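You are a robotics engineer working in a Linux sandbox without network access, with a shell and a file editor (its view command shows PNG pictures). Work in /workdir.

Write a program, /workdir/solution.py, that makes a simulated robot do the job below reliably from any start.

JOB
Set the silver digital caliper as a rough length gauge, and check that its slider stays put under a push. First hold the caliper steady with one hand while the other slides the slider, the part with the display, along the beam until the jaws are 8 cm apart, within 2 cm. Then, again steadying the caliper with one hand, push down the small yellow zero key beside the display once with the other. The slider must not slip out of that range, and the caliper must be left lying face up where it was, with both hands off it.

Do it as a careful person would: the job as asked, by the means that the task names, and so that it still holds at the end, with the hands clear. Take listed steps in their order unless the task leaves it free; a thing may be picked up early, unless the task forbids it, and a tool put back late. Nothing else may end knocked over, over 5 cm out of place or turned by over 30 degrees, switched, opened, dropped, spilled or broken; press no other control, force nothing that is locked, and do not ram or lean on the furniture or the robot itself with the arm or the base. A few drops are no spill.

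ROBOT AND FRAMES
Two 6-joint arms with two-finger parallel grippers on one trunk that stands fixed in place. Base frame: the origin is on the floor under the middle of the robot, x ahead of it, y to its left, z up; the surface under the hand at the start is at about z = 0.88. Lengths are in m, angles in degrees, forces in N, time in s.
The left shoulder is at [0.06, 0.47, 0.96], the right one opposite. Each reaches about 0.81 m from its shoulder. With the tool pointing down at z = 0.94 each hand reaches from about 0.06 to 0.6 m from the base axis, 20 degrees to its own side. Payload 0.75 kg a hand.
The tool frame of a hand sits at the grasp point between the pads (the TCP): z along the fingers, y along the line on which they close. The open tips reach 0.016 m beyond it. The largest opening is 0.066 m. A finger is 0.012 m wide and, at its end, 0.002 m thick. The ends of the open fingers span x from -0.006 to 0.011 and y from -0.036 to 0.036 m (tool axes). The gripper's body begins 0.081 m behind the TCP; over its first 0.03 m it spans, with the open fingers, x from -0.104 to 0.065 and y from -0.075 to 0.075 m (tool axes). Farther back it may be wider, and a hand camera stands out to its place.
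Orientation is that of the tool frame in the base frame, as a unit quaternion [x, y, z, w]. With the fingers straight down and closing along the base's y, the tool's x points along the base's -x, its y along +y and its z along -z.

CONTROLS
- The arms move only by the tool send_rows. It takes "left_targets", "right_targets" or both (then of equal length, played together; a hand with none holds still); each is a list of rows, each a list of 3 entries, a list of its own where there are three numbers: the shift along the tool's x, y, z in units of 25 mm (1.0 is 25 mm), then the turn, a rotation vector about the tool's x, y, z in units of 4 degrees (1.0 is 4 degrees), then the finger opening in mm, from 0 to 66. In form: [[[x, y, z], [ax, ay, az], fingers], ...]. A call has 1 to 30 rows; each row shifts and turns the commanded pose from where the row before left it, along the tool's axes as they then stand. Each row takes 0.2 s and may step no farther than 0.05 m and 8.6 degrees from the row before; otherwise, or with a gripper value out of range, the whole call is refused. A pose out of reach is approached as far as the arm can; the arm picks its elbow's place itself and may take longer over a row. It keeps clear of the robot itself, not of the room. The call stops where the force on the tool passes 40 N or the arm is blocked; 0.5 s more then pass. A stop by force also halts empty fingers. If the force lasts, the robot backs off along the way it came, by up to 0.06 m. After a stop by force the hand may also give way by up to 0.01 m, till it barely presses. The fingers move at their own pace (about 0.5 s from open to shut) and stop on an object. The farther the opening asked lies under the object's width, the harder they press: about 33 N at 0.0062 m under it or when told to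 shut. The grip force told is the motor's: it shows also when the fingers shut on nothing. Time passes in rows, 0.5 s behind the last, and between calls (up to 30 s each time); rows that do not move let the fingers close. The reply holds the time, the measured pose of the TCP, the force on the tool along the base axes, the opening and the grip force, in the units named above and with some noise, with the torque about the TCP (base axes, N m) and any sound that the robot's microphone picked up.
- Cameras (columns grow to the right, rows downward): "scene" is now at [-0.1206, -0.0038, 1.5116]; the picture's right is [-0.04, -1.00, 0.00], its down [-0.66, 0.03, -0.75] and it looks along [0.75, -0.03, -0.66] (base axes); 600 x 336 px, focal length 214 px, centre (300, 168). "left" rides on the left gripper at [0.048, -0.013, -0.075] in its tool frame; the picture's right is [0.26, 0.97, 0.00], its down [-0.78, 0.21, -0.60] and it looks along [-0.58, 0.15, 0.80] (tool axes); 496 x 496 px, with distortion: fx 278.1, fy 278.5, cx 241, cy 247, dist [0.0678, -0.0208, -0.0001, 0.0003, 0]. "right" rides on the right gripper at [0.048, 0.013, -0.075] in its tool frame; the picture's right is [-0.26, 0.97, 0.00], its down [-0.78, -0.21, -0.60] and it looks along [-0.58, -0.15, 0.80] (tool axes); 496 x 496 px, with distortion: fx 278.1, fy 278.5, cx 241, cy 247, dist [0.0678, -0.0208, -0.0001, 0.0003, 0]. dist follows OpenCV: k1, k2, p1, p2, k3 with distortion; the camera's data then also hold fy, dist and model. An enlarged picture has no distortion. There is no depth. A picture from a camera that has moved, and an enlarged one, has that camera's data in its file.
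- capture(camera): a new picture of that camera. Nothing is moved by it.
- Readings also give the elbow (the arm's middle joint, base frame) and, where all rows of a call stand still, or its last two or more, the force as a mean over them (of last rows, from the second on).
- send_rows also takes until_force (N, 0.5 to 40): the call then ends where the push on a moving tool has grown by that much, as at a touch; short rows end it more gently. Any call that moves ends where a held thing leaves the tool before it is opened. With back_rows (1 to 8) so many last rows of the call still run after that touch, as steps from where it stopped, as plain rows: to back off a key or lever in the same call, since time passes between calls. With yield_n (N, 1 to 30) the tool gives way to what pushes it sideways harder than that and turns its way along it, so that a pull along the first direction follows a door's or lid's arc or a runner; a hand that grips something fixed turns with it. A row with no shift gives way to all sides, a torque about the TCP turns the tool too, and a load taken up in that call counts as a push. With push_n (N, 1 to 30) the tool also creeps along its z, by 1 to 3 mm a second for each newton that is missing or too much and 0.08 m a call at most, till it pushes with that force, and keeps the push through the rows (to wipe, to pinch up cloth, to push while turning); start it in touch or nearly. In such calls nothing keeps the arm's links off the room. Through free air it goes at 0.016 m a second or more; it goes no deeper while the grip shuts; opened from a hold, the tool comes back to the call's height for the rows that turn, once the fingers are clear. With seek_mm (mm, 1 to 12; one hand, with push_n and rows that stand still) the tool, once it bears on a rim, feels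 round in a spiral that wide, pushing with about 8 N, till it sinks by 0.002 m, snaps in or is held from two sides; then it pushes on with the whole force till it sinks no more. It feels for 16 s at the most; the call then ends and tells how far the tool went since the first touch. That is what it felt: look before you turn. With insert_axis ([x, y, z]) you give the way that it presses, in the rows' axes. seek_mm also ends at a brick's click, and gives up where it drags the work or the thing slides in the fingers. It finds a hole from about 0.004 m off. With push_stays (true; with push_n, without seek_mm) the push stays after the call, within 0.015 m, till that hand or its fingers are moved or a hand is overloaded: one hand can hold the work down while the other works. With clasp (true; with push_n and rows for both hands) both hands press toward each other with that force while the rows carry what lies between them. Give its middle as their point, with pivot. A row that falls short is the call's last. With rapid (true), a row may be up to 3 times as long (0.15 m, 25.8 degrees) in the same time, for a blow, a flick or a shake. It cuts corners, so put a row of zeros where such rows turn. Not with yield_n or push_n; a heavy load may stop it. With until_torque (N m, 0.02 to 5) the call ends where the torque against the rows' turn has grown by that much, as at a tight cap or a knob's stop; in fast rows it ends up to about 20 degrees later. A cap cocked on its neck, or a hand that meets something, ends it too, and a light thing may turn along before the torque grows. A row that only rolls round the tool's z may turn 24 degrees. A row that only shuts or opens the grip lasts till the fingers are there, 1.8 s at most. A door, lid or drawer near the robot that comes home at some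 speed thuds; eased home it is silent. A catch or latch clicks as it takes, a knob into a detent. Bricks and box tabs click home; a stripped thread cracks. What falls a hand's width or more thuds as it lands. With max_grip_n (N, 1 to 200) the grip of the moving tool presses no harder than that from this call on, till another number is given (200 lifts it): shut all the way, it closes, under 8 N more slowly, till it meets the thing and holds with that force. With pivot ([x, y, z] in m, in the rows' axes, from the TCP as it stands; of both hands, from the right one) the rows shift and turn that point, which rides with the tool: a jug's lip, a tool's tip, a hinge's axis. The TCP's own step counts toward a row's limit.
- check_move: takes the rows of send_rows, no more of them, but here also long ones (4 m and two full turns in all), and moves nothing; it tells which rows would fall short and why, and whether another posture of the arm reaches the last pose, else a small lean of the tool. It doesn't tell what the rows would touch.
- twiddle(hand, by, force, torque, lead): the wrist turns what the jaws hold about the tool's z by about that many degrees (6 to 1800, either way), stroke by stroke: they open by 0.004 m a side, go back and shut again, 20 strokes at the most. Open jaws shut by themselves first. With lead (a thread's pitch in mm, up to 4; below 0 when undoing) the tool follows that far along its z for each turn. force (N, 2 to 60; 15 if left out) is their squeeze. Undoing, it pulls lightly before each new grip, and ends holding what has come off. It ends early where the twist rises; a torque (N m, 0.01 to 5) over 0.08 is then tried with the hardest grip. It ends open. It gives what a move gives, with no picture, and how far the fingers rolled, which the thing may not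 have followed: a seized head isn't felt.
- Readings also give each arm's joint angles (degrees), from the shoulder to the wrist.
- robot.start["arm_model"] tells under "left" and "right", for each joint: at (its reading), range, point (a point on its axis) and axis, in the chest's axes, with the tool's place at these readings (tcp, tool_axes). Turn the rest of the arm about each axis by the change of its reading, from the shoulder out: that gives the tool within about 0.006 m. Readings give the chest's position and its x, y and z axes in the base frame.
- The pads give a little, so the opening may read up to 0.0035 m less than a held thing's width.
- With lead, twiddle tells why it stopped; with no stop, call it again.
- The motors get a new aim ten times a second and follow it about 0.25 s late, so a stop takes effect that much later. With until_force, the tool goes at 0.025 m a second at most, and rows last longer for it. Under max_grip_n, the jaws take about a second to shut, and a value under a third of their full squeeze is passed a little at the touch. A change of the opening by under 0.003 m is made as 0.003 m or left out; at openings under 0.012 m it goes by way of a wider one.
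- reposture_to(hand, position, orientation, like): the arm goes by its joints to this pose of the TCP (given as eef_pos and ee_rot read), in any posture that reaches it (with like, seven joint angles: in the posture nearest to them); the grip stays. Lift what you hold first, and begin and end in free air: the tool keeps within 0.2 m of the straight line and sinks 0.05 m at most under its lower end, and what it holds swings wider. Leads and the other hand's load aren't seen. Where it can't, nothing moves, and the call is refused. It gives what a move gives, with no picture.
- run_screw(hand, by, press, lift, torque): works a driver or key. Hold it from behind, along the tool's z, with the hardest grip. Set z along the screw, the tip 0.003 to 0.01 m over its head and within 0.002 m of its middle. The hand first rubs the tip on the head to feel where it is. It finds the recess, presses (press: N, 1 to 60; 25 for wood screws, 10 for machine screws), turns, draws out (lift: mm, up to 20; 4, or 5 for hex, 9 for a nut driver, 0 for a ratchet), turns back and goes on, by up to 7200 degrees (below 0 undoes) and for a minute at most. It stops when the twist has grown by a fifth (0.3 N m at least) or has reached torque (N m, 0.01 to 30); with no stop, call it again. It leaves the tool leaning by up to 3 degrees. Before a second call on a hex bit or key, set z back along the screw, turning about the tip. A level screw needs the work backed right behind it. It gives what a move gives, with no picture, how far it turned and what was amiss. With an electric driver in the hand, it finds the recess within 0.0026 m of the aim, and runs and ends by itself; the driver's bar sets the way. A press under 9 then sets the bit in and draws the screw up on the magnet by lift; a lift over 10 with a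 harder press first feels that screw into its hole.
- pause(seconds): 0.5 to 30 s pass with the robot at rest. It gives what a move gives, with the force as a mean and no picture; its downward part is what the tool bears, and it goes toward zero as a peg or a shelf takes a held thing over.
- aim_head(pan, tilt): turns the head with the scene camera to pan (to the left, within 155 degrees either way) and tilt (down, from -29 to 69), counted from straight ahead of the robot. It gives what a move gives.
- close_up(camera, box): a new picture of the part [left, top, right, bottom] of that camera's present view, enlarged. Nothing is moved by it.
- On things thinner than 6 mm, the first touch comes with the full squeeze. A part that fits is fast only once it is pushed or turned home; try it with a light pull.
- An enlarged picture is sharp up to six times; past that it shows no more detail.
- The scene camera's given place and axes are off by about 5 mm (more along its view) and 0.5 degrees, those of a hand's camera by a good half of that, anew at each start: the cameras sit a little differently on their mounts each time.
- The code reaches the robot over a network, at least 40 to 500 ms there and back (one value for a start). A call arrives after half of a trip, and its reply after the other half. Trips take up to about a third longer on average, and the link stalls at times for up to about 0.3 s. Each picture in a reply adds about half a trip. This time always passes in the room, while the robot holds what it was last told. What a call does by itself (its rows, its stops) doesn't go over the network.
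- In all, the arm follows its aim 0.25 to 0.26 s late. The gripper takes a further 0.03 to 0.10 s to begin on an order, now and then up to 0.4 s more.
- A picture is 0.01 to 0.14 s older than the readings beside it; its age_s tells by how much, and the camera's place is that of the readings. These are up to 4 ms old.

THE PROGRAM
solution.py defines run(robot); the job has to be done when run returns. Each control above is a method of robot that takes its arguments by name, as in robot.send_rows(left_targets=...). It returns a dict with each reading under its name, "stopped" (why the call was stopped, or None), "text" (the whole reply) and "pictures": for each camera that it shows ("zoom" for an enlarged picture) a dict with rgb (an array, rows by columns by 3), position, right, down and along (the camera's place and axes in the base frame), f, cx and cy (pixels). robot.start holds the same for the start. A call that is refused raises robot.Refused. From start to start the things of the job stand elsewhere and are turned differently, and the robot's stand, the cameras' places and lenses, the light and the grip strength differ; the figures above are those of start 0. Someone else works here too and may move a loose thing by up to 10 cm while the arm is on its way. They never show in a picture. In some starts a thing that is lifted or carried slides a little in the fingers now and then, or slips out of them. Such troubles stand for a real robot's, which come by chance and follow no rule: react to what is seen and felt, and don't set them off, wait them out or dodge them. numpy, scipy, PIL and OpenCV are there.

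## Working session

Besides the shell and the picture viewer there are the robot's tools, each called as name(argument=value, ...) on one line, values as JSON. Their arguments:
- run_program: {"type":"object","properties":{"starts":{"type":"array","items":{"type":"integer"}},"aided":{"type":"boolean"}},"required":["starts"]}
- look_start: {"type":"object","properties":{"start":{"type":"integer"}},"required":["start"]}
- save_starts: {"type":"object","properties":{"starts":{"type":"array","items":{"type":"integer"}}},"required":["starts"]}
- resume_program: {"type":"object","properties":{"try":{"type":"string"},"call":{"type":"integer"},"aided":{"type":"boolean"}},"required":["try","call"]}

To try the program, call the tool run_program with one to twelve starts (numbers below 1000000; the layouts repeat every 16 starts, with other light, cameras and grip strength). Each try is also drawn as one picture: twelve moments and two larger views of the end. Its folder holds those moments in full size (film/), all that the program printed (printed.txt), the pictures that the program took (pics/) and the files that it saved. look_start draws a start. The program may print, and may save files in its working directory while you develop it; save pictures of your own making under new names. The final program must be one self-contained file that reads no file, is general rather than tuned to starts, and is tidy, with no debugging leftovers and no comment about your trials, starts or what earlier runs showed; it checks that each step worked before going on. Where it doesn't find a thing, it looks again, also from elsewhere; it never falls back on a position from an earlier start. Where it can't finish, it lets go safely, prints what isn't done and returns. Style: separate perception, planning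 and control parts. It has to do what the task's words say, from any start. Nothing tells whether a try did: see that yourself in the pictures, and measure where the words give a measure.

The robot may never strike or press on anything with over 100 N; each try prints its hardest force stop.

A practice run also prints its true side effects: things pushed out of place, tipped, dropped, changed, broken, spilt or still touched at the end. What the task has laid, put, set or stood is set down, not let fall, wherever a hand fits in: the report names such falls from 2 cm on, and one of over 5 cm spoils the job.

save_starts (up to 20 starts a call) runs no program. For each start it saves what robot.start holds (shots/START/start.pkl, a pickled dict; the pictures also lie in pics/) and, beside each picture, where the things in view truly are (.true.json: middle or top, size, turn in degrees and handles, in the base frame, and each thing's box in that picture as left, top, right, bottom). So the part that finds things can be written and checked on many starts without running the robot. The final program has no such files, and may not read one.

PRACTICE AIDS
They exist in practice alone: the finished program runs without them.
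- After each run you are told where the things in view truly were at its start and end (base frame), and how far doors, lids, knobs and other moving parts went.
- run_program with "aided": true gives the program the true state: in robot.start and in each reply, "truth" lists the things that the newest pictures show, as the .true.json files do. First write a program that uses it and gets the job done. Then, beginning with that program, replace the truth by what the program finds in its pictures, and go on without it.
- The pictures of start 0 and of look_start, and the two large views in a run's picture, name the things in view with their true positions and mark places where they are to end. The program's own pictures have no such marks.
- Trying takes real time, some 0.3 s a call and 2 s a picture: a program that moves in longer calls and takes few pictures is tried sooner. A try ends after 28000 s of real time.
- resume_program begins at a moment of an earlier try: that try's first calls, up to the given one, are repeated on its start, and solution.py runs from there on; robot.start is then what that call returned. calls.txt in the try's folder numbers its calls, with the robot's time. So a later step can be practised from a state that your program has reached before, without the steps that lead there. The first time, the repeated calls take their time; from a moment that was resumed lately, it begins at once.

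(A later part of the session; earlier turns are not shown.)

```bash
cd /workdir; python3 -c "
import json,pickle
from PIL import Image
for s in range(16):
    t=json.load(open(f'shots/{s}/pics/000_scene.true.json'))
    d=pickle.load(open(f'shots/{s}/start.pkl','rb'))
    print(s, d['left_eef_pos'], d['right_eef_pos'], d.get('head pan, tilt'), d['pictures']['scene']['position'], d['chest position'])
    print('   ',t)
im=Image.new('RGB',(1800,336*3))
for s in range(9):
    im.paste(Image.open(f'shots/{s}/pics/000_scene.png'),((s%3)*600,(s//3)*336))
im.save('m1.png')
im=Image.new('RGB',(1800,336*3))
for s in range(9,16):
    im.paste(Image.open(f'shots/{s}/pics/000_scene.png'),((s%3)*600,((s-9)//3)*336))
im.save('m2.png')
"
```

```text
0 [0.3092, 0.1733, 1.1232] [0.281, -0.0731, 1.1226] [-2.5, 41.6] [-0.1206 -0.0038  1.5116] [0.0001, 0.0, 0.9599]
    {'time_s': 0.0, 'things': [{'name': 'digital caliper', 'centre': [0.429, 0.016, 0.884], 'size': [0.244, 0.072, 0.003], 'yaw': -91.0, 'tilt': 1, 'foot_top_z': [0.88, 0.888], 'box': [257, 191, 320, 203]}, {'name': 'caliper slider', 'centre': [0.441, 0.093, 0.889], 'handles': [[0.442, 0.07, 0.89]], 'moves': 'slides', 'axis': [-0.02, -1.0, -0.02], 'now': -0.0, 'shut_open': [0.0, 0.15], 'box': [259, 189, 280, 203]}, {'name': 'caliper power key', 'centre': [0.432, 0.11, 0.897], 'handles': [[0.432, 0.11, 0.898]], 'moves': 'slides', 'axis': [0.0, 0.02, -1.0], 'now': -0.0, 'shut_open': [0.0, 0.001]}, {'name': 'steel block', 'centre': [0.595, 0.21, 0.89], 'size': [0.07, 0.05, 0.02], 'yaw': -90.0, 'tilt': 0, 'foot_top_z': [0.88, 0.9], 'box': [235, 162, 253, 173]}, {'name': 'aluminium block', 'centre': [0.59, 0.295, 0.895], 'size': [0.04, 0.06, 0.03], 'yaw': -90.0, 'tilt': 0, 'foot_top_z': [0.88, 0.91], 'box': [217, 161, 231, 175]}, {'name':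 'vise knob', 'centre': [0.62, 0.41, 0.913], 'handles': [[0.62, 0.388, 0.913]], 'moves': 'turns', 'axis': [0.0, 1.0, 0.0], 'pivot': [0.62, 0.526, 0.913], 'now': -0.0, 'shut_open': [0.0, 360.0], 'box': [171, 160, 193, 164]}]}
1 [0.2806, 0.0754, 1.1223] [0.2614, -0.1264, 1.1512] [-6.1, 43.7] [-0.1226 -0.009   1.5084] [0.0001, 0.0, 0.9599]
    {'time_s': 0.0, 'things': [{'name': 'digital caliper', 'centre': [0.366, -0.063, 0.884], 'size': [0.244, 0.072, 0.003], 'yaw': -96.0, 'tilt': 1, 'foot_top_z': [0.88, 0.888], 'box': [260, 198, 343, 216]}, {'name': 'caliper slider', 'centre': [0.384, 0.012, 0.889], 'handles': [[0.384, -0.011, 0.89]], 'moves': 'slides', 'axis': [-0.1, -1.0, -0.02], 'now': -0.0, 'shut_open': [0.0, 0.15], 'box': [263, 196, 290, 216]}, {'name': 'caliper zero key', 'centre': [0.375, 0.01, 0.896], 'handles': [[0.375, 0.01, 0.897]], 'moves': 'slides', 'axis': [0.0, 0.02, -1.0], 'now': -0.0, 'shut_open': [0.0, 0.001]}, {'name': 'caliper power key', 'centre': [0.377, 0.03, 0.897], 'handles': [[0.377, 0.03, 0.898]], 'moves': 'slides', 'axis': [0.0, 0.02, -1.0], 'now': -0.0, 'shut_open': [0.0, 0.001]}, {'name': 'steel block', 'centre': [0.595, 0.16, 0.89], 'size': [0.07, 0.05, 0.02], 'yaw': -90.0, 'tilt': 0, 'foot_top_z': [0.88, 0.9], 'box': [219, 150, 240, 165]}, {'name': 'aluminium block', 'centre': [0.59, 0.245, 0.895], 'size': [0.04, 0.06, 0.03], 'yaw': -90.0, 'tilt': 0, 'foot_top_z': [0.88, 0.91], 'box': [196, 153, 205, 168]}]}
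2 [0.267, 0.1131, 1.1227] [0.281, -0.073, 1.1225] [-17.7, 46.6] [-0.1285 -0.0251  1.5042] [0.0002, 0.0001, 0.96]
    {'time_s': 0.0, 'things': [{'name': 'digital caliper', 'centre': [0.417, 0.014, 0.884], 'size': [0.244, 0.072, 0.003], 'yaw': -138.0, 'tilt': 1, 'foot_top_z': [0.88, 0.888], 'box': [207, 167, 272, 200]}, {'name': 'caliper slider', 'centre': [0.481, 0.058, 0.889], 'handles': [[0.465, 0.041, 0.89]], 'moves': 'slides', 'axis': [-0.74, -0.67, -0.02], 'now': -0.0, 'shut_open': [0.0, 0.15], 'box': [208, 167, 235, 183]}, {'name': 'steel block', 'centre': [0.595, 0.26, 0.89], 'size': [0.07, 0.05, 0.02], 'yaw': -90.0, 'tilt': 0, 'foot_top_z': [0.88, 0.9], 'box': [155, 157, 177, 172]}, {'name': 'short clamp bolt', 'centre': [0.642, -0.184, 0.891], 'size': [0.018, 0.019, 0.082], 'yaw': 77.0, 'tilt': 93, 'foot_top_z': [0.879, 0.902]}, {'name': 'flange nut', 'centre': [0.639, -0.2, 0.89], 'size': [0.02, 0.023, 0.01], 'yaw': 77.0, 'tilt': 93, 'foot_top_z': [0.88, 0.9]}]}
3 [0.2801, 0.0754, 1.1225] [0.328, -0.2598, 1.1242] [-9.1, 49.8] [-0.1284 -0.0125  1.4997] [-0.0, -0.0002, 0.9599]
    {'time_s': 0.0, 'things': [{'name': 'digital caliper', 'centre': [0.391, -0.106, 0.884], 'size': [0.244, 0.072, 0.003], 'yaw': -22.0, 'tilt': 1, 'foot_top_z': [0.88, 0.888], 'box': [286, 144, 307, 191]}, {'name': 'caliper slider', 'centre': [0.323, -0.068, 0.889], 'handles': [[0.345, -0.075, 0.89]], 'moves': 'slides', 'axis': [0.93, -0.37, -0.02], 'now': -0.0, 'shut_open': [0.0, 0.15], 'box': [288, 171, 305, 189]}, {'name': 'caliper zero key', 'centre': [0.323, -0.078, 0.896], 'handles': [[0.323, -0.078, 0.897]], 'moves': 'slides', 'axis': [-0.02, 0.01, -1.0], 'now': -0.0, 'shut_open': [0.0, 0.001]}, {'name': 'caliper lock screw', 'centre': [0.323, -0.046, 0.886], 'handles': [[0.323, -0.046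, 0.886]], 'moves': 'turns', 'axis': [-0.37, -0.93, 0.0], 'pivot': [0.322, -0.05, 0.886], 'now': 0.0, 'shut_open': [0.0, 180.0]}, {'name': 'caliper power key', 'centre': [0.304, -0.07, 0.897], 'handles': [[0.304, -0.07, 0.898]], 'moves': 'slides', 'axis': [-0.02, 0.01, -1.0], 'now': -0.0, 'shut_open': [0.0, 0.001]}, {'name': 'flange nut', 'centre': [0.639, -0.3, 0.89], 'size': [0.02, 0.023, 0.01], 'yaw': 77.0, 'tilt': 93, 'foot_top_z': [0.88, 0.9]}, {'name': 'short clamp bolt', 'centre': [0.642, -0.284, 0.891], 'size': [0.018, 0.019, 0.082], 'yaw': 77.0, 'tilt': 93, 'foot_top_z': [0.879, 0.902], 'box': [321, 117, 338, 123]}, {'name': 'steel block', 'centre': [0.595, 0.16, 0.89], 'size': [0.07, 0.05, 0.02], 'yaw': -90.0, 'tilt': 0, 'foot_top_z': [0.88, 0.9], 'box': [225, 132, 243, 143]}, {'name': "short bolt's clamp plate", 'centre': [0.659, -0.269, 0.892], 'moves': 'slides', 'axis': [-0.22, -0.97, -0.05], 'now': 0.011, 'shut_open': [0.0, 0.066]}, {'name': 'aluminium block', 'centre': [0.59, 0.245, 0.895], 'size': [0.04, 0.06, 0.03], 'yaw': -90.0, 'tilt': 0, 'foot_top_z': [0.88, 0.91], 'box': [207, 134, 217, 147]}]}
4 [0.3048, 0.1813, 1.1234] [0.2773, -0.0857, 1.1222] [-8.6, 40.6] [-0.1207 -0.0131  1.5131] [0.0001, -0.0001, 0.9601]
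    {'time_s': 0.0, 'things': [{'name': 'digital caliper', 'centre': [0.408, 0.042, 0.884], 'size': [0.244, 0.072, 0.003], 'yaw': -107.0, 'tilt': 1, 'foot_top_z': [0.88, 0.888], 'box': [214, 205, 296, 220]}, {'name': 'caliper slider', 'centre': [0.44, 0.113, 0.889], 'handles': [[0.435, 0.09, 0.89]], 'moves': 'slides', 'axis': [-0.29, -0.96, -0.02], 'now': -0.0, 'shut_open': [0.0, 0.15], 'box': [215, 202, 244, 221]}, {'name': 'caliper power key', 'centre': [0.436, 0.131, 0.897], 'handles': [[0.436, 0.131, 0.898]], 'moves': 'slides', 'axis': [0.01, 0.02, -1.0], 'now': -0.0, 'shut_open': [0.0, 0.001]}, {'name': 'steel block', 'centre': [0.595, 0.26, 0.89], 'size': [0.07, 0.05, 0.02], 'yaw': -90.0, 'tilt': 0, 'foot_top_z': [0.88, 0.9], 'box': [176, 172, 201, 187]}, {'name': 'aluminium block', 'centre': [0.59, 0.345, 0.895], 'size': [0.04, 0.06, 0.03], 'yaw': -90.0, 'tilt': 0, 'foot_top_z': [0.88, 0.91], 'box': [156, 173, 171, 191]}, {'name': 'short clamp bolt', 'centre': [0.642, -0.184, 0.891], 'size': [0.018, 0.019, 0.082], 'yaw': 77.0, 'tilt': 93, 'foot_top_z': [0.879, 0.902]}, {'name': 'flange nut', 'centre': [0.639, -0.2, 0.89], 'size': [0.02, 0.023, 0.01], 'yaw': 77.0, 'tilt': 93, 'foot_top_z': [0.88, 0.9]}, {'name': 'grinder switch', 'centre': [0.686, 0.075, 0.905], 'handles': [[0.686, 0.076, 0.909]], 'moves': 'turns', 'axis': [1.0, 0.0, 0.0], 'pivot': [0.686, 0.074, 0.9], 'now': -12.0, 'shut_open': [-12.0, 12.0]}]}
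5 [0.2853, 0.0562, 1.1224] [0.3052, -0.1797, 1.1229] [14.6, 46.9] [-0.1275  0.0206  1.5038] [-0.0001, -0.0001, 0.96]
    {'time_s': 0.0, 'things': [{'name': 'digital caliper', 'centre': [0.363, -0.08, 0.884], 'size': [0.244, 0.072, 0.003], 'yaw': -63.0, 'tilt': 1, 'foot_top_z': [0.88, 0.888], 'box': [329, 184, 394, 208]}, {'name': 'caliper slider', 'centre': [0.337, -0.007, 0.889], 'handles': [[0.349, -0.027, 0.89]], 'moves': 'slides', 'axis': [0.46, -0.89, -0.02], 'now': -0.0, 'shut_open': [0.0, 0.15], 'box': [332, 189, 355, 208]}, {'name': 'caliper zero key', 'centre': [0.33, -0.014, 0.896], 'handles': [[0.33, -0.014, 0.897]], 'moves': 'slides', 'axis': [-0.01, 0.02, -1.0], 'now': -0.0, 'shut_open': [0.0, 0.001]}, {'name': 'caliper power key', 'centre': [0.321, 0.004, 0.897], 'handles': [[0.321, 0.004, 0.898]], 'moves': 'slides', 'axis': [-0.01, 0.02, -1.0], 'now': -0.0, 'shut_open': [0.0, 0.001]}, {'name': 'caliper lock screw', 'centre': [0.352, 0.01, 0.886], 'handles': [[0.352, 0.009, 0.886]], 'moves': 'turns', 'axis': [-0.89, -0.46, 0.0], 'pivot': [0.348, 0.007, 0.886], 'now': 0.0, 'shut_open': [0.0, 180.0]}, {'name': 'flange nut', 'centre': [0.589, -0.2, 0.89], 'size': [0.02, 0.023, 0.01], 'yaw': 77.0, 'tilt': 93, 'foot_top_z': [0.88, 0.9]}, {'name': 'short clamp bolt', 'centre': [0.592, -0.184, 0.891], 'size': [0.018, 0.019, 0.082], 'yaw': 77.0, 'tilt': 93, 'foot_top_z': [0.879, 0.902], 'box': [382, 148, 403, 159]}, {'name': "short bolt's clamp plate", 'centre': [0.61, -0.169, 0.892], 'moves': 'slides', 'axis': [-0.22, -0.97, -0.05], 'now': 0.011, 'shut_open': [0.0, 0.066]}, {'name': 'steel block', 'centre': [0.545, 0.26, 0.89], 'size': [0.07, 0.05, 0.02], 'yaw': -90.0, 'tilt': 0, 'foot_top_z': [0.88, 0.9], 'box': [276, 137, 295, 150]}, {'name': 'grinder switch',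 'centre': [0.636, 0.075, 0.905], 'handles': [[0.636, 0.076, 0.909]], 'moves': 'turns', 'axis': [1.0, 0.0, 0.0], 'pivot': [0.636, 0.074, 0.9], 'now': -12.0, 'shut_open': [-12.0, 12.0]}, {'name': 'small plastic bag', 'centre': [0.656, -0.059, 0.883], 'corners': [[0.707, -0.085, 0.882], [0.708, -0.035, 0.885], [0.603, -0.033, 0.885], [0.602, -0.083, 0.88]], 'top_z': 0.887}, {'name': 'small brass washer', 'centre': [0.672, -0.107, 0.883], 'size': [0.012, 0.012, 0.001], 'yaw': -90.0, 'tilt': 0, 'foot_top_z': [0.882, 0.883]}, {'name': 'large brass washer', 'centre': [0.671, -0.106, 0.881], 'size': [0.023, 0.023, 0.002], 'yaw': -90.0, 'tilt': 0, 'foot_top_z': [0.88, 0.882]}]}
6 [0.2871, 0.0477, 1.1219] [0.3025, -0.1848, 1.1238] [-28.2, 48.6] [-0.136  -0.0381  1.5014] [0.0, -0.0001, 0.9601]
    {'time_s': 0.0, 'things': [{'name': 'digital caliper', 'centre': [0.408, -0.088, 0.884], 'size': [0.244, 0.072, 0.003], 'yaw': -45.0, 'tilt': 1, 'foot_top_z': [0.88, 0.888], 'box': [196, 147, 242, 211]}, {'name': 'caliper slider', 'centre': [0.361, -0.026, 0.889], 'handles': [[0.378, -0.041, 0.89]], 'moves': 'slides', 'axis': [0.71, -0.7, -0.02], 'now': -0.0, 'shut_open': [0.0, 0.15], 'box': [198, 184, 222, 210]}, {'name': 'caliper zero key', 'centre': [0.356, -0.035, 0.896], 'handles': [[0.356, -0.035, 0.897]], 'moves': 'slides', 'axis': [-0.01, 0.01, -1.0], 'now': -0.0, 'shut_open': [0.0, 0.001]}, {'name': 'caliper power key', 'centre': [0.342, -0.021, 0.897], 'handles': [[0.342, -0.021, 0.898]], 'moves': 'slides', 'axis': [-0.01, 0.01, -1.0], 'now': -0.0, 'shut_open': [0.0, 0.001]}, {'name': 'caliper lock screw', 'centre': [0.369, -0.006, 0.886], 'handles': [[0.369, -0.006, 0.886]], 'moves': 'turns', 'axis': [-0.7, -0.71, 0.0], 'pivot': [0.366, -0.009, 0.886], 'now': 0.0, 'shut_open':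 [0.0, 180.0]}, {'name': 'steel block', 'centre': [0.595, 0.16, 0.89], 'size': [0.07, 0.05, 0.02], 'yaw': -90.0, 'tilt': 0, 'foot_top_z': [0.88, 0.9], 'box': [121, 151, 142, 169]}, {'name': 'short clamp bolt', 'centre': [0.642, -0.284, 0.891], 'size': [0.018, 0.019, 0.082], 'yaw': 77.0, 'tilt': 93, 'foot_top_z': [0.879, 0.902], 'box': [246, 109, 269, 116]}, {'name': 'flange nut', 'centre': [0.639, -0.3, 0.89], 'size': [0.02, 0.023, 0.01], 'yaw': 77.0, 'tilt': 93, 'foot_top_z': [0.88, 0.9]}, {'name': 'aluminium block', 'centre': [0.59, 0.245, 0.895], 'size': [0.04, 0.06, 0.03], 'yaw': -90.0, 'tilt': 0, 'foot_top_z': [0.88, 0.91], 'box': [84, 160, 105, 185]}, {'name': "short bolt's clamp plate", 'centre': [0.66, -0.268, 0.892], 'moves': 'slides', 'axis': [-0.22, -0.97, -0.05], 'now': 0.011, 'shut_open': [0.0, 0.066], 'box': [250, 104, 254, 117]}]}
7 [0.2855, 0.054, 1.1216] [0.3051, -0.1797, 1.123] [-19.3, 55.5] [-0.1375 -0.0243  1.492 ] [0.0, -0.0001, 0.9598]
    {'time_s': 0.0, 'things': [{'name': 'digital caliper', 'centre': [0.337, -0.088, 0.884], 'size': [0.244, 0.072, 0.003], 'yaw': -117.0, 'tilt': 1, 'foot_top_z': [0.88, 0.888], 'box': [227, 139, 308, 158]}, {'name': 'caliper slider', 'centre': [0.382, -0.024, 0.889], 'handles': [[0.372, -0.045, 0.89]], 'moves': 'slides', 'axis': [-0.46, -0.89, -0.02], 'now': -0.0, 'shut_open': [0.0, 0.15], 'box': [229, 140, 256, 158]}, {'name': 'caliper zero key', 'centre': [0.372, -0.022, 0.896], 'handles': [[0.372, -0.022, 0.897]], 'moves': 'slides', 'axis': [0.01, 0.02, -1.0], 'now': -0.0, 'shut_open': [0.0, 0.001]}, {'name': 'caliper power key', 'centre': [0.381, -0.005, 0.897], 'handles': [[0.381, -0.005, 0.898]], 'moves': 'slides', 'axis': [0.01, 0.02, -1.0], 'now': -0.0, 'shut_open': [0.0, 0.001]}, {'name': 'short clamp bolt',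 'centre': [0.592, -0.234, 0.891], 'size': [0.018, 0.019, 0.082], 'yaw': 77.0, 'tilt': 93, 'foot_top_z': [0.879, 0.902], 'box': [276, 85, 299, 92]}, {'name': 'flange nut', 'centre': [0.589, -0.25, 0.89], 'size': [0.02, 0.023, 0.01], 'yaw': 77.0, 'tilt': 93, 'foot_top_z': [0.88, 0.9]}, {'name': "short bolt's clamp plate", 'centre': [0.61, -0.218, 0.892], 'moves': 'slides', 'axis': [-0.22, -0.97, -0.05], 'now': 0.011, 'shut_open': [0.0, 0.066]}, {'name': 'steel block', 'centre': [0.545, 0.21, 0.89], 'size': [0.07, 0.05, 0.02], 'yaw': -90.0, 'tilt': 0, 'foot_top_z': [0.88, 0.9], 'box': [149, 120, 175, 137]}, {'name': 'grinder switch', 'centre': [0.636, 0.025, 0.905], 'handles': [[0.636, 0.026, 0.909]], 'moves': 'turns', 'axis': [1.0, 0.0, 0.0], 'pivot': [0.636, 0.024, 0.9], 'now': -12.0, 'shut_open': [-12.0, 12.0]}, {'name': 'aluminium block', 'centre': [0.54, 0.295, 0.895], 'size': [0.04, 0.06, 0.03], 'yaw': -90.0, 'tilt': 0, 'foot_top_z': [0.88, 0.91], 'box': [123, 122, 142, 145]}, {'name': 'small plastic bag', 'centre': [0.656, -0.109, 0.883], 'corners': [[0.707, -0.135, 0.882], [0.708, -0.085, 0.885], [0.603, -0.083, 0.885], [0.602, -0.133, 0.88]], 'top_z': 0.887, 'box': [242, 77, 260, 97]}, {'name': 'large brass washer', 'centre': [0.671, -0.156, 0.881], 'size': [0.023, 0.023, 0.002], 'yaw': -90.0, 'tilt': 0, 'foot_top_z': [0.88, 0.882]}, {'name': 'small brass washer', 'centre': [0.672, -0.157, 0.883], 'size': [0.012, 0.012, 0.001], 'yaw': -90.0, 'tilt': 0, 'foot_top_z': [0.882, 0.883]}]}
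8 [0.2631, 0.1234, 1.1235] [0.2734, -0.0977, 1.1224] [18.2, 48.9] [-0.1307  0.0252  1.501 ] [0.0, -0.0001, 0.96]
    {'time_s': 0.0, 'things': [{'name': 'digital caliper', 'centre': [0.407, 0.002, 0.884], 'size': [0.244, 0.072, 0.003], 'yaw': -79.0, 'tilt': 1, 'foot_top_z': [0.88, 0.888], 'box': [327, 165, 412, 183]}, {'name': 'caliper slider', 'centre': [0.403, 0.079, 0.889], 'handles': [[0.409, 0.057, 0.89]], 'moves': 'slides', 'axis': [0.19, -0.98, -0.02], 'now': -0.0, 'shut_open': [0.0, 0.15], 'box': [330, 164, 357, 183]}, {'name': 'caliper zero key', 'centre': [0.394, 0.074, 0.896], 'handles': [[0.394, 0.074, 0.897]], 'moves': 'slides', 'axis': [0.0, 0.02, -1.0], 'now': -0.0, 'shut_open': [0.0, 0.001]}, {'name': 'caliper power key', 'centre': [0.391, 0.094, 0.897], 'handles': [[0.391, 0.094, 0.898]], 'moves': 'slides', 'axis': [0.0, 0.02, -1.0], 'now': -0.0, 'shut_open': [0.0, 0.001]}, {'name': 'steel block', 'centre': [0.545, 0.16, 0.89], 'size': [0.07, 0.05, 0.02], 'yaw': -90.0, 'tilt': 0, 'foot_top_z': [0.88, 0.9], 'box': [316, 126, 341, 143]}, {'name': 'aluminium block', 'centre': [0.54, 0.245, 0.895], 'size': [0.04, 0.06, 0.03], 'yaw': -90.0, 'tilt': 0, 'foot_top_z': [0.88, 0.91], 'box': [295, 119, 312, 138]}, {'name': 'grinder switch', 'centre': [0.636, -0.025, 0.905], 'handles': [[0.636, -0.024, 0.909]], 'moves': 'turns', 'axis': [1.0, 0.0, 0.0], 'pivot': [0.636, -0.026, 0.9], 'now': -12.0, 'shut_open': [-12.0, 12.0], 'box': [385, 122, 394, 127]}, {'name': 'short clamp bolt', 'centre': [0.592, -0.284, 0.891], 'size': [0.018, 0.019, 0.082], 'yaw': 77.0, 'tilt': 93, 'foot_top_z': [0.879, 0.902], 'box': [457, 145, 465, 153]}, {'name': 'flange nut', 'centre': [0.589, -0.3, 0.89], 'size': [0.02, 0.023, 0.01], 'yaw': 77.0, 'tilt': 93, 'foot_top_z': [0.88, 0.9]}, {'name':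 'vise knob', 'centre': [0.57, 0.359, 0.913], 'handles': [[0.57, 0.338, 0.913]], 'moves': 'turns', 'axis': [0.0, 1.0, 0.0], 'pivot': [0.57, 0.476, 0.913], 'now': -0.0, 'shut_open': [0.0, 360.0], 'box': [243, 103, 286, 121]}, {'name': "short bolt's clamp plate", 'centre': [0.609, -0.269, 0.892], 'moves': 'slides', 'axis': [-0.22, -0.97, -0.05], 'now': 0.011, 'shut_open': [0.0, 0.066]}]}
9 [0.2805, 0.0731, 1.1229] [0.3045, -0.1808, 1.123] [-30.1, 52.2] [-0.1403 -0.0387  1.4965] [0.0002, -0.0002, 0.9602]
    {'time_s': 0.0, 'things': [{'name': 'digital caliper', 'centre': [0.359, -0.079, 0.884], 'size': [0.244, 0.072, 0.003], 'yaw': -74.0, 'tilt': 1, 'foot_top_z': [0.88, 0.888], 'box': [200, 152, 262, 201]}, {'name': 'caliper slider', 'centre': [0.349, -0.002, 0.889], 'handles': [[0.356, -0.024, 0.89]], 'moves': 'slides', 'axis': [0.27, -0.96, -0.02], 'now': -0.0, 'shut_open': [0.0, 0.15], 'box': [202, 176, 228, 200]}, {'name': 'caliper zero key', 'centre': [0.341, -0.008, 0.896], 'handles': [[0.341, -0.008, 0.897]], 'moves': 'slides', 'axis': [0.0, 0.02, -1.0], 'now': -0.0, 'shut_open': [0.0, 0.001]}, {'name': 'caliper power key', 'centre': [0.335, 0.011, 0.897], 'handles': [[0.335, 0.011, 0.898]], 'moves': 'slides', 'axis': [0.0, 0.02, -1.0], 'now': -0.0, 'shut_open': [0.0, 0.001]}, {'name': 'caliper lock screw', 'centre': [0.366, 0.011, 0.886], 'handles': [[0.366, 0.011, 0.886]], 'moves': 'turns', 'axis': [-0.96, -0.27, 0.0], 'pivot': [0.362, 0.01, 0.886], 'now': 0.0, 'shut_open': [0.0, 180.0]}, {'name': 'flange nut', 'centre': [0.639, -0.2, 0.89], 'size': [0.02, 0.023, 0.01], 'yaw': 77.0, 'tilt': 93, 'foot_top_z': [0.88, 0.9]}, {'name': 'short clamp bolt', 'centre': [0.642, -0.184, 0.891], 'size': [0.018, 0.019, 0.082], 'yaw': 77.0, 'tilt': 93, 'foot_top_z': [0.879, 0.902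]}, {'name': "short bolt's clamp plate", 'centre': [0.66, -0.168, 0.892], 'moves': 'slides', 'axis': [-0.22, -0.97, -0.05], 'now': 0.011, 'shut_open': [0.0, 0.066]}, {'name': 'steel block', 'centre': [0.595, 0.26, 0.89], 'size': [0.07, 0.05, 0.02], 'yaw': -90.0, 'tilt': 0, 'foot_top_z': [0.88, 0.9], 'box': [104, 163, 125, 176]}]}
10 [0.2589, 0.1317, 1.1231] [0.2729, -0.0994, 1.1448] [6.6, 47.7] [-0.1261  0.0094  1.5026] [-0.0, 0.0002, 0.96]
    {'time_s': 0.0, 'things': [{'name': 'digital caliper', 'centre': [0.415, -0.026, 0.884], 'size': [0.244, 0.072, 0.003], 'yaw': -88.0, 'tilt': 1, 'foot_top_z': [0.88, 0.888], 'box': [292, 166, 365, 180]}, {'name': 'caliper slider', 'centre': [0.422, 0.051, 0.889], 'handles': [[0.424, 0.028, 0.89]], 'moves': 'slides', 'axis': [0.04, -1.0, -0.02], 'now': -0.0, 'shut_open': [0.0, 0.15], 'box': [295, 165, 318, 181]}, {'name': 'caliper zero key', 'centre': [0.413, 0.047, 0.896], 'handles': [[0.413, 0.047, 0.897]], 'moves': 'slides', 'axis': [0.0, 0.02, -1.0], 'now': -0.0, 'shut_open': [0.0, 0.001]}, {'name': 'caliper power key', 'centre': [0.412, 0.067, 0.897], 'handles': [[0.412, 0.067, 0.898]], 'moves': 'slides', 'axis': [0.0, 0.02, -1.0], 'now': -0.0, 'shut_open': [0.0, 0.001]}, {'name': 'steel block', 'centre': [0.595, 0.26, 0.89], 'size': [0.07, 0.05, 0.02], 'yaw': -90.0, 'tilt': 0, 'foot_top_z': [0.88, 0.9], 'box': [248, 126, 268, 138]}]}
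11 [0.397, 0.4694, 1.1202] [0.2878, -0.2072, 1.1235] [-4.4, 56.9] [-0.1352 -0.0056  1.4903] [-0.0001, -0.0001, 0.9601]
    {'time_s': 0.0, 'things': [{'name': 'digital caliper', 'centre': [0.383, -0.128, 0.884], 'size': [0.244, 0.072, 0.003], 'yaw': -65.0, 'tilt': 1, 'foot_top_z': [0.88, 0.888], 'box': [289, 119, 353, 157]}, {'name': 'caliper slider', 'centre': [0.36, -0.054, 0.889], 'handles': [[0.371, -0.074, 0.89]], 'moves': 'slides', 'axis': [0.42, -0.91, -0.02], 'now': -0.0, 'shut_open': [0.0, 0.15], 'box': [292, 134, 316, 156]}, {'name': 'caliper zero key', 'centre': [0.353, -0.06, 0.896], 'handles': [[0.353, -0.06, 0.897]], 'moves': 'slides', 'axis': [-0.01, 0.02, -1.0], 'now': -0.0, 'shut_open': [0.0, 0.001]}, {'name': 'caliper power key', 'centre': [0.344, -0.042, 0.897], 'handles': [[0.344, -0.042, 0.898]], 'moves': 'slides', 'axis': [-0.01, 0.02, -1.0], 'now': -0.0, 'shut_open': [0.0, 0.001]}, {'name': 'vise jaw', 'centre': [0.62, 0.49, 0.913], 'moves': 'slides', 'axis': [0.0, 1.0, 0.0], 'now': -0.0, 'shut_open': [-0.04, 0.044], 'box': [140, 82, 156, 101]}, {'name': 'drill vise', 'centre': [0.62, 0.49, 0.903], 'size': [0.17, 0.104, 0.046], 'yaw': -90.0, 'tilt': 0, 'foot_top_z': [0.88, 0.926], 'box': [120, 83, 178, 109]}, {'name': 'vise knob', 'centre': [0.62, 0.36, 0.913], 'handles': [[0.62, 0.338, 0.913]], 'moves': 'turns', 'axis': [0.0, 1.0, 0.0], 'pivot': [0.62, 0.476, 0.913], 'now': -0.0, 'shut_open': [0.0, 360.0], 'box': [152, 82, 196, 97]}, {'name': 'aluminium block', 'centre': [0.59, 0.245, 0.895], 'size': [0.04, 0.06, 0.03], 'yaw': -90.0, 'tilt': 0, 'foot_top_z': [0.88, 0.91], 'box': [209, 89, 224, 106]}, {'name': 'brass block', 'centre': [0.68, 0.255, 0.892], 'size': [0.025, 0.05, 0.025], 'yaw': -90.0, 'tilt': 0, 'foot_top_z': [0.88, 0.905], 'box': [212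, 76, 222, 89]}, {'name': 'spur gear', 'centre': [0.74, 0.39, 0.886], 'size': [0.06, 0.06, 0.012], 'yaw': -90.0, 'tilt': 0, 'foot_top_z': [0.88, 0.892], 'box': [177, 70, 194, 82]}, {'name': 'steel bush', 'centre': [0.73, 0.32, 0.895], 'size': [0.032, 0.032, 0.03], 'yaw': -90.0, 'tilt': 0, 'foot_top_z': [0.88, 0.91], 'box': [197, 69, 207, 80]}, {'name': 'steel block', 'centre': [0.595, 0.16, 0.89], 'size': [0.07, 0.05, 0.02], 'yaw': -90.0, 'tilt': 0, 'foot_top_z': [0.88, 0.9], 'box': [230, 89, 251, 103]}, {'name': 'short clamp bolt', 'centre': [0.642, -0.284, 0.891], 'size': [0.018, 0.019, 0.082], 'yaw': 77.0, 'tilt': 93, 'foot_top_z': [0.879, 0.902]}, {'name': 'flange nut', 'centre': [0.639, -0.3, 0.89], 'size': [0.02, 0.023, 0.01], 'yaw': 77.0, 'tilt': 93, 'foot_top_z': [0.88, 0.9]}, {'name': "short bolt's clamp plate", 'centre': [0.66, -0.268, 0.892], 'moves': 'slides', 'axis': [-0.22, -0.97, -0.05], 'now': 0.011, 'shut_open': [0.0, 0.066]}]}
12 [0.2657, 0.1159, 1.1233] [0.2556, -0.1364, 1.148] [-16.3, 35.1] [-0.1197 -0.0255  1.5218] [-0.0001, 0.0001, 0.96]
    {'time_s': 0.0, 'things': [{'name': 'digital caliper', 'centre': [0.478, -0.07, 0.884], 'size': [0.244, 0.072, 0.003], 'yaw': -100.0, 'tilt': 1, 'foot_top_z': [0.88, 0.888], 'box': [231, 216, 302, 233]}, {'name': 'caliper slider', 'centre': [0.502, 0.004, 0.889], 'handles': [[0.499, -0.018, 0.89]], 'moves': 'slides', 'axis': [-0.17, -0.99, -0.02], 'now': -0.0, 'shut_open': [0.0, 0.15], 'box': [234, 216, 257, 233]}, {'name': 'steel block', 'centre': [0.595, 0.26, 0.89], 'size': [0.07, 0.05, 0.02], 'yaw': -90.0, 'tilt': 0, 'foot_top_z': [0.88, 0.9], 'box': [161, 216, 178, 225]}]}
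13 [0.3053, 0.1799, 1.1234] [0.2827, -0.0663, 1.1222] [2.5, 53.5] [-0.1313  0.0033  1.4947] [0.0001, -0.0, 0.9601]
    {'time_s': 0.0, 'things': [{'name': 'digital caliper', 'centre': [0.321, 0.047, 0.884], 'size': [0.244, 0.072, 0.003], 'yaw': -159.0, 'tilt': 1, 'foot_top_z': [0.88, 0.888], 'box': [274, 141, 311, 197]}, {'name': 'caliper slider', 'centre': [0.397, 0.065, 0.889], 'handles': [[0.376, 0.055, 0.89]], 'moves': 'slides', 'axis': [-0.93, -0.36, -0.02], 'now': -0.0, 'shut_open': [0.0, 0.15], 'box': [275, 142, 296, 160]}, {'name': 'caliper zero key', 'centre': [0.39, 0.073, 0.896], 'handles': [[0.39, 0.073, 0.897]], 'moves': 'slides', 'axis': [0.02, 0.01, -1.0], 'now': -0.0, 'shut_open': [0.0, 0.001]}, {'name': 'aluminium block', 'centre': [0.54, 0.245, 0.895], 'size': [0.04, 0.06, 0.03], 'yaw': -90.0, 'tilt': 0, 'foot_top_z': [0.88, 0.91], 'box': [240, 113, 254, 129]}, {'name': 'steel block', 'centre': [0.545, 0.16, 0.89], 'size': [0.07, 0.05, 0.02], 'yaw': -90.0, 'tilt': 0, 'foot_top_z': [0.88, 0.9], 'box': [259, 115, 278, 128]}, {'name': 'vise knob', 'centre': [0.57, 0.359, 0.913], 'handles': [[0.57, 0.338, 0.913]], 'moves': 'turns', 'axis': [0.0, 1.0, 0.0], 'pivot': [0.57, 0.476, 0.913], 'now': -0.0, 'shut_open': [0.0, 360.0], 'box': [191, 105, 230, 118]}, {'name': 'brass block', 'centre': [0.63, 0.255, 0.892], 'size': [0.025, 0.05, 0.025], 'yaw': -90.0, 'tilt': 0, 'foot_top_z': [0.88, 0.905], 'box': [245, 102, 249, 113]}, {'name': 'grinder switch', 'centre': [0.636, -0.025, 0.905], 'handles': [[0.636, -0.024, 0.909]], 'moves': 'turns', 'axis': [1.0, 0.0, 0.0], 'pivot': [0.636, -0.026, 0.9], 'now': -12.0, 'shut_open': [-12.0, 12.0]}, {'name': 'short clamp bolt', 'centre': [0.592, -0.284, 0.891], 'size': [0.018, 0.019, 0.082], 'yaw': 77.0, 'tilt': 93, 'foot_top_z':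 [0.879, 0.902], 'box': [366, 112, 387, 120]}, {'name': 'small plastic bag', 'centre': [0.656, -0.159, 0.883], 'corners': [[0.706, -0.185, 0.882], [0.708, -0.135, 0.885], [0.603, -0.133, 0.885], [0.602, -0.183, 0.88]], 'top_z': 0.887}, {'name': "short bolt's clamp plate", 'centre': [0.609, -0.269, 0.892], 'moves': 'slides', 'axis': [-0.22, -0.97, -0.05], 'now': 0.011, 'shut_open': [0.0, 0.066]}, {'name': 'flange nut', 'centre': [0.589, -0.3, 0.89], 'size': [0.02, 0.023, 0.01], 'yaw': 77.0, 'tilt': 93, 'foot_top_z': [0.88, 0.9]}]}
14 [0.281, 0.0728, 1.1224] [0.2972, -0.1933, 1.1235] [-10.7, 41.1] [-0.1216 -0.0162  1.5123] [-0.0001, -0.0002, 0.96]
    {'time_s': 0.0, 'things': [{'name': 'digital caliper', 'centre': [0.427, -0.07, 0.884], 'size': [0.244, 0.072, 0.003], 'yaw': -124.0, 'tilt': 1, 'foot_top_z': [0.88, 0.888], 'box': [257, 185, 319, 208]}, {'name': 'caliper slider', 'centre': [0.479, -0.013, 0.889], 'handles': [[0.467, -0.032, 0.89]], 'moves': 'slides', 'axis': [-0.56, -0.83, -0.02], 'now': -0.0, 'shut_open': [0.0, 0.15], 'box': [258, 184, 281, 197]}, {'name': 'caliper zero key', 'centre': [0.47, -0.01, 0.896], 'handles': [[0.47, -0.01, 0.897]], 'moves': 'slides', 'axis': [0.01, 0.01, -1.0], 'now': -0.0, 'shut_open': [0.0, 0.001]}, {'name': 'aluminium block', 'centre': [0.59, 0.095, 0.895], 'size': [0.04, 0.06, 0.03], 'yaw': -90.0, 'tilt': 0, 'foot_top_z': [0.88, 0.91], 'box': [238, 167, 247, 181]}, {'name': 'steel block', 'centre': [0.595, 0.01, 0.89], 'size': [0.07, 0.05, 0.02], 'yaw': -90.0, 'tilt': 0, 'foot_top_z': [0.88, 0.9], 'box': [255, 165, 272, 178]}, {'name': 'vise knob', 'centre': [0.62, 0.21, 0.913], 'handles': [[0.62, 0.188, 0.913]], 'moves': 'turns', 'axis': [0.0, 1.0, 0.0], 'pivot': [0.62, 0.326, 0.913], 'now': -0.0, 'shut_open': [0.0, 360.0], 'box':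 [186, 169, 225, 175]}]}
15 [0.3282, 0.2599, 1.1235] [0.3004, -0.4705, 1.1581] [3.8, 41.6] [-0.1207  0.0057  1.5116] [0.0, -0.0001, 0.9601]
    {'time_s': 0.0, 'things': [{'name': 'digital caliper', 'centre': [0.356, 0.089, 0.884], 'size': [0.244, 0.072, 0.003], 'yaw': -139.0, 'tilt': 1, 'foot_top_z': [0.88, 0.888], 'box': [255, 189, 310, 241]}, {'name': 'caliper slider', 'centre': [0.421, 0.131, 0.889], 'handles': [[0.404, 0.115, 0.89]], 'moves': 'slides', 'axis': [-0.76, -0.65, -0.02], 'now': -0.0, 'shut_open': [0.0, 0.15], 'box': [255, 189, 281, 208]}, {'name': 'caliper zero key', 'centre': [0.413, 0.136, 0.896], 'handles': [[0.413, 0.136, 0.897]], 'moves': 'slides', 'axis': [0.01, 0.01, -1.0], 'now': -0.0, 'shut_open': [0.0, 0.001]}, {'name': 'aluminium block', 'centre': [0.59, 0.295, 0.895], 'size': [0.04, 0.06, 0.03], 'yaw': -90.0, 'tilt': 0, 'foot_top_z': [0.88, 0.91], 'box': [230, 154, 244, 170]}, {'name': 'steel block', 'centre': [0.595, 0.21, 0.89], 'size': [0.07, 0.05, 0.02], 'yaw': -90.0, 'tilt': 0, 'foot_top_z': [0.88, 0.9], 'box': [249, 157, 269, 170]}, {'name': 'vise knob', 'centre': [0.62, 0.41, 0.913], 'handles': [[0.62, 0.388, 0.913]], 'moves': 'turns', 'axis': [0.0, 1.0, 0.0], 'pivot': [0.62, 0.526, 0.913], 'now': -0.0, 'shut_open': [0.0, 360.0], 'box': [199, 146, 220, 159]}, {'name': 'front handwheel grip', 'centre': [0.604, -0.608, 0.934], 'moves': 'turns', 'axis': [-1.0, 0.0, 0.0], 'pivot': [0.637, -0.608, 0.934], 'now': 0.0, 'shut_open': [0.0, 360.0], 'box': [469, 158, 480, 171]}, {'name': 'brass block', 'centre': [0.68, 0.305, 0.892], 'size': [0.025, 0.05, 0.025], 'yaw': -90.0, 'tilt': 0, 'foot_top_z': [0.88, 0.905], 'box': [236, 143, 245, 155]}, {'name': 'front handwheel', 'centre': [0.647, -0.639, 0.946], 'handles': [[0.601, -0.608, 0.934]], 'moves':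 'turns', 'axis': [1.0, 0.0, 0.0], 'pivot': [0.674, -0.639, 0.946], 'now': -0.1, 'shut_open': [0.0, 360.0], 'box': [467, 147, 490, 164]}]}
```

View /workdir/m1.png

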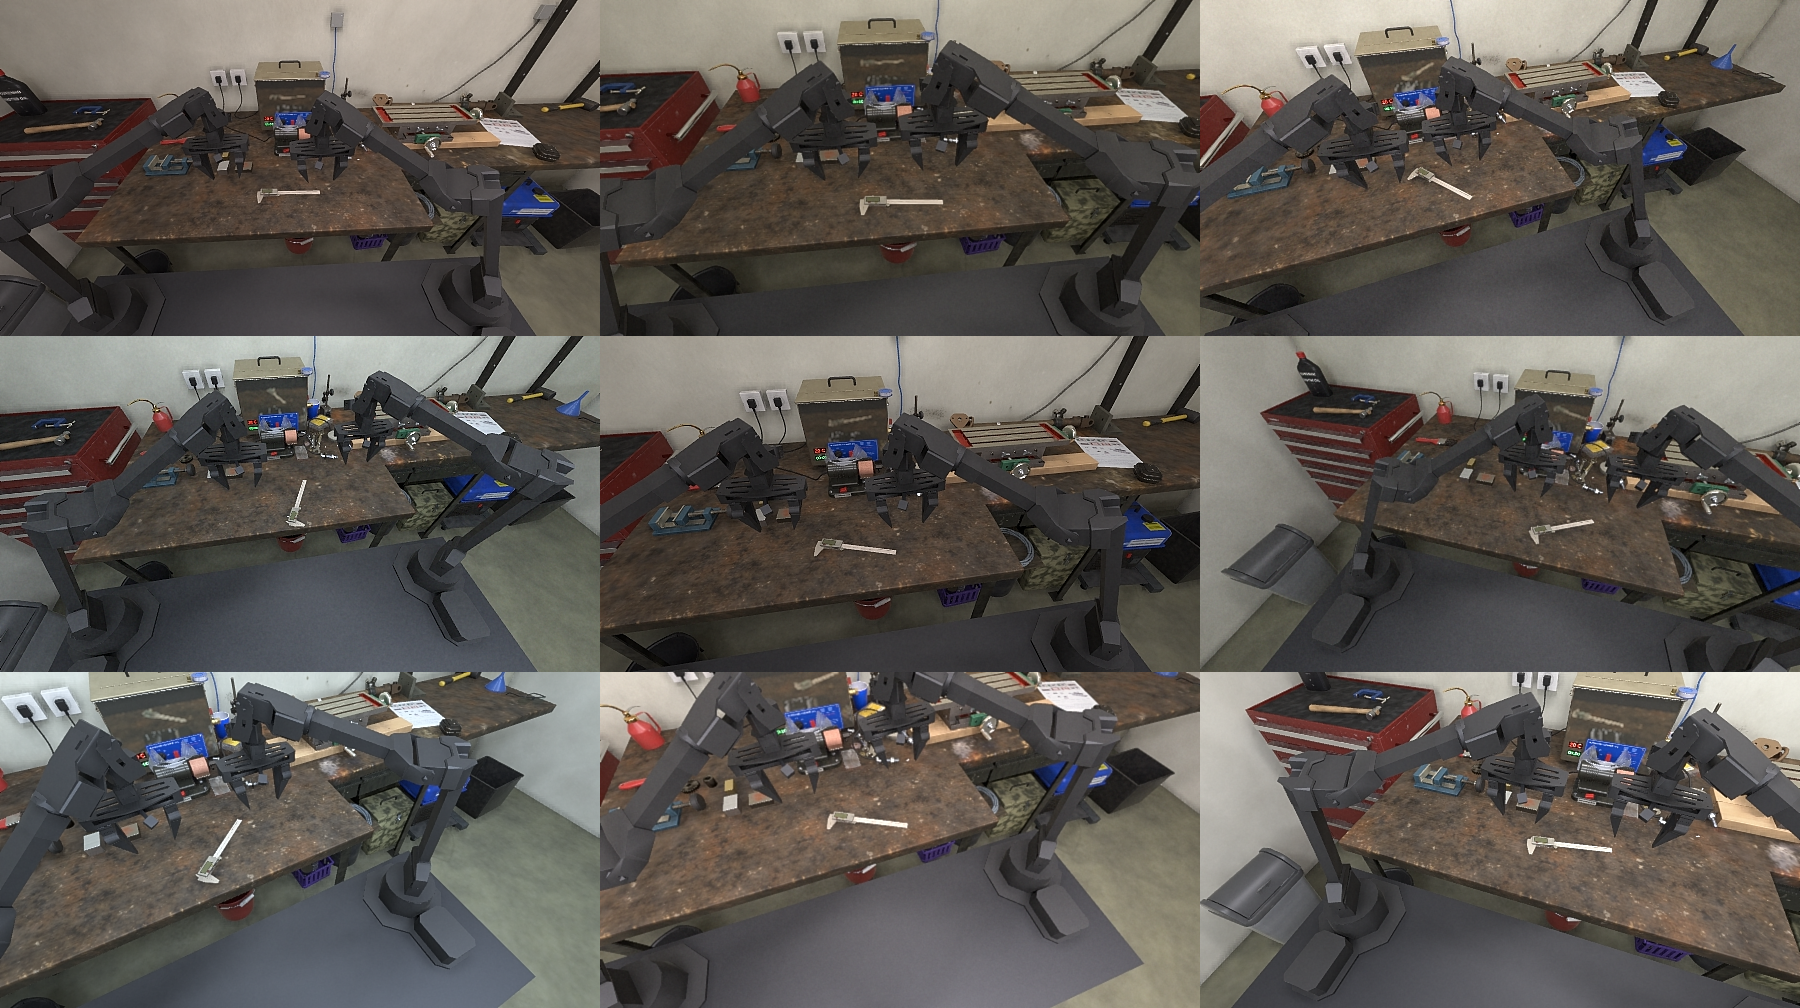

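View /workdir/m2.png

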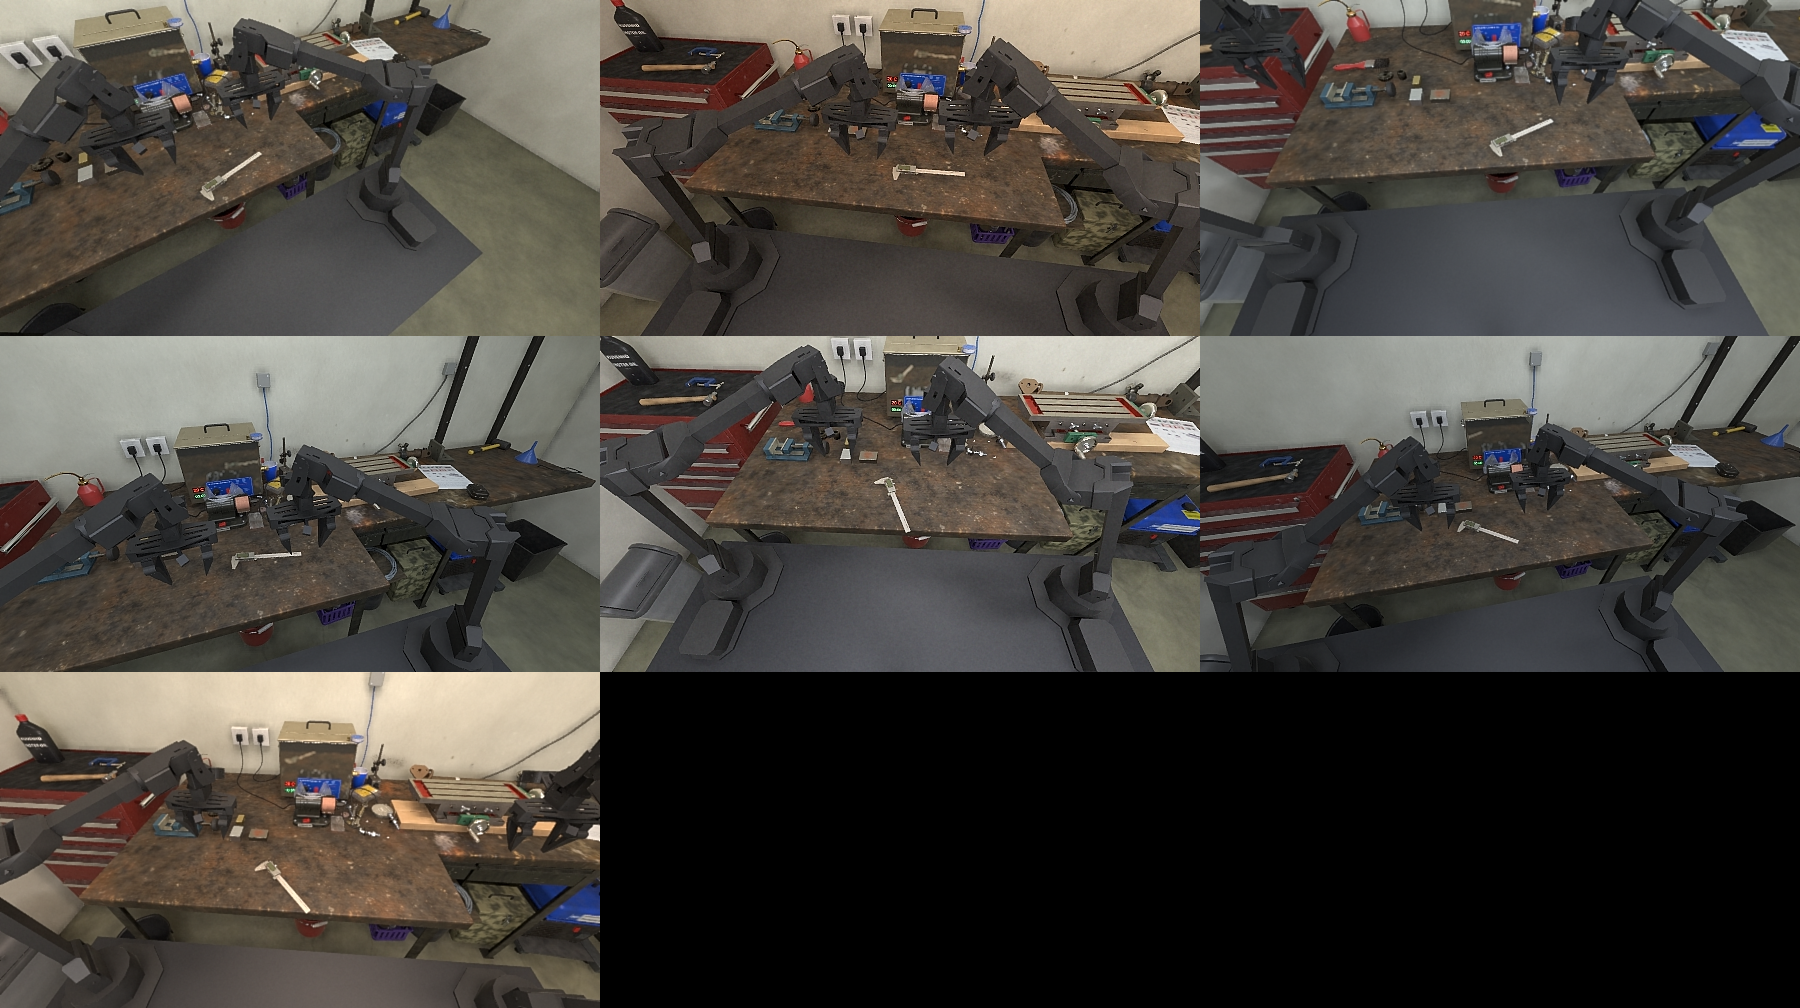

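```bash
mkdir -p /workdir/dev; cd /workdir; cat > solution.py <<'EOF'
import numpy as np, pickle, os
from scipy.spatial.transform import Rotation as Rot

def pose(r, h):
    return np.array(r[h+'_eef_pos'], float), Rot.from_quat(r[h+'_ee_rot']).as_matrix()

def down(yaw):
    return Rot.from_euler('z', yaw, degrees=True).as_matrix() @ np.diag([-1., 1, -1])

def rows_to(p0, R0, p1, R1, grip, step=0.03, turn=7., n=None):
    rv = Rot.from_matrix(R0.T @ R1).as_rotvec()
    if n is None:
        n = int(max(1, np.ceil(np.linalg.norm(p1-p0)/step), np.ceil(np.degrees(np.linalg.norm(rv))/turn)))
    rows = []; R = R0
    for i in range(n):
        rows.append([list(R.T @ (p1-p0)/n/0.025), list(np.degrees(rv)/n/4), grip])
        R = R @ Rot.from_rotvec(rv/n).as_matrix()
    return rows

def show(r, h):
    p, R = pose(r, h)
    print(r['time'], h, p, np.round(np.degrees(Rot.from_matrix(R@down(0).T).as_rotvec()), 2), r[h+'_contact_force'], r[h+'_width'], r[h+'_joint angles'], r['stopped'], list(r.get('pictures', {})))

def run(robot):
    print(os.getcwd(), os.listdir('.'), dir(robot))
    r = robot.start
    tr = {t['name']: t for t in r['truth']} if isinstance(r['truth'], list) else r['truth']
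    print(tr)
    c = np.array(tr['digital caliper']['centre']); s = np.array(tr['caliper slider']['centre'])
    yaw = tr['digital caliper']['yaw']
    p, R = pose(r, 'right')
    r = robot.send_rows(right_targets=rows_to(p, R, np.array([0.3, -0.3, 1.12]), down(0), 66)); show(r, 'right')
    print(r['text'])
    p, R = pose(r, 'left')
    goal = s + np.array([-0.0, 0, 0.10]); G = down(yaw+90)
    r = robot.send_rows(left_targets=rows_to(p, R, goal, G, 66)); show(r, 'left'); print(goal)
    log = [r]
    for k in range(3):
        r = robot.send_rows(left_targets=[[[0,0,0],[0,0,0],66]]*2); show(r, 'left')
    r = robot.capture(camera='left'); log.append(r)
    p, R = pose(r, 'left')
    # camera looking straight down
    G2 = G @ Rot.from_euler('y', 36, degrees=True).as_matrix()
    goal2 = s + np.array([-0.05, -0.02, 0.06])
    r = robot.send_rows(left_targets=rows_to(goal, G, goal2, G2, 66)); show(r, 'left'); print(goal2)
    r = robot.capture(camera='left'); log.append(r)
    r = robot.close_up(camera='left', box=[140, 140, 340, 340]); log.append(r)
    print(r['text'], {k: {a: (b if a != 'rgb' else b.shape) for a, b in v.items()} for k, v in r['pictures'].items()})
    r = robot.send_rows(left_targets=rows_to(goal2, G2, goal2, G2, 0, n=3)); show(r, 'left')
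    r = robot.capture(camera='left'); log.append(r)
    r = robot.capture(camera='scene'); log.append(r)
    print(r.get('truth'))
    pickle.dump(log, open('log.pkl', 'wb'))
EOF
```

```text
(no output)
```

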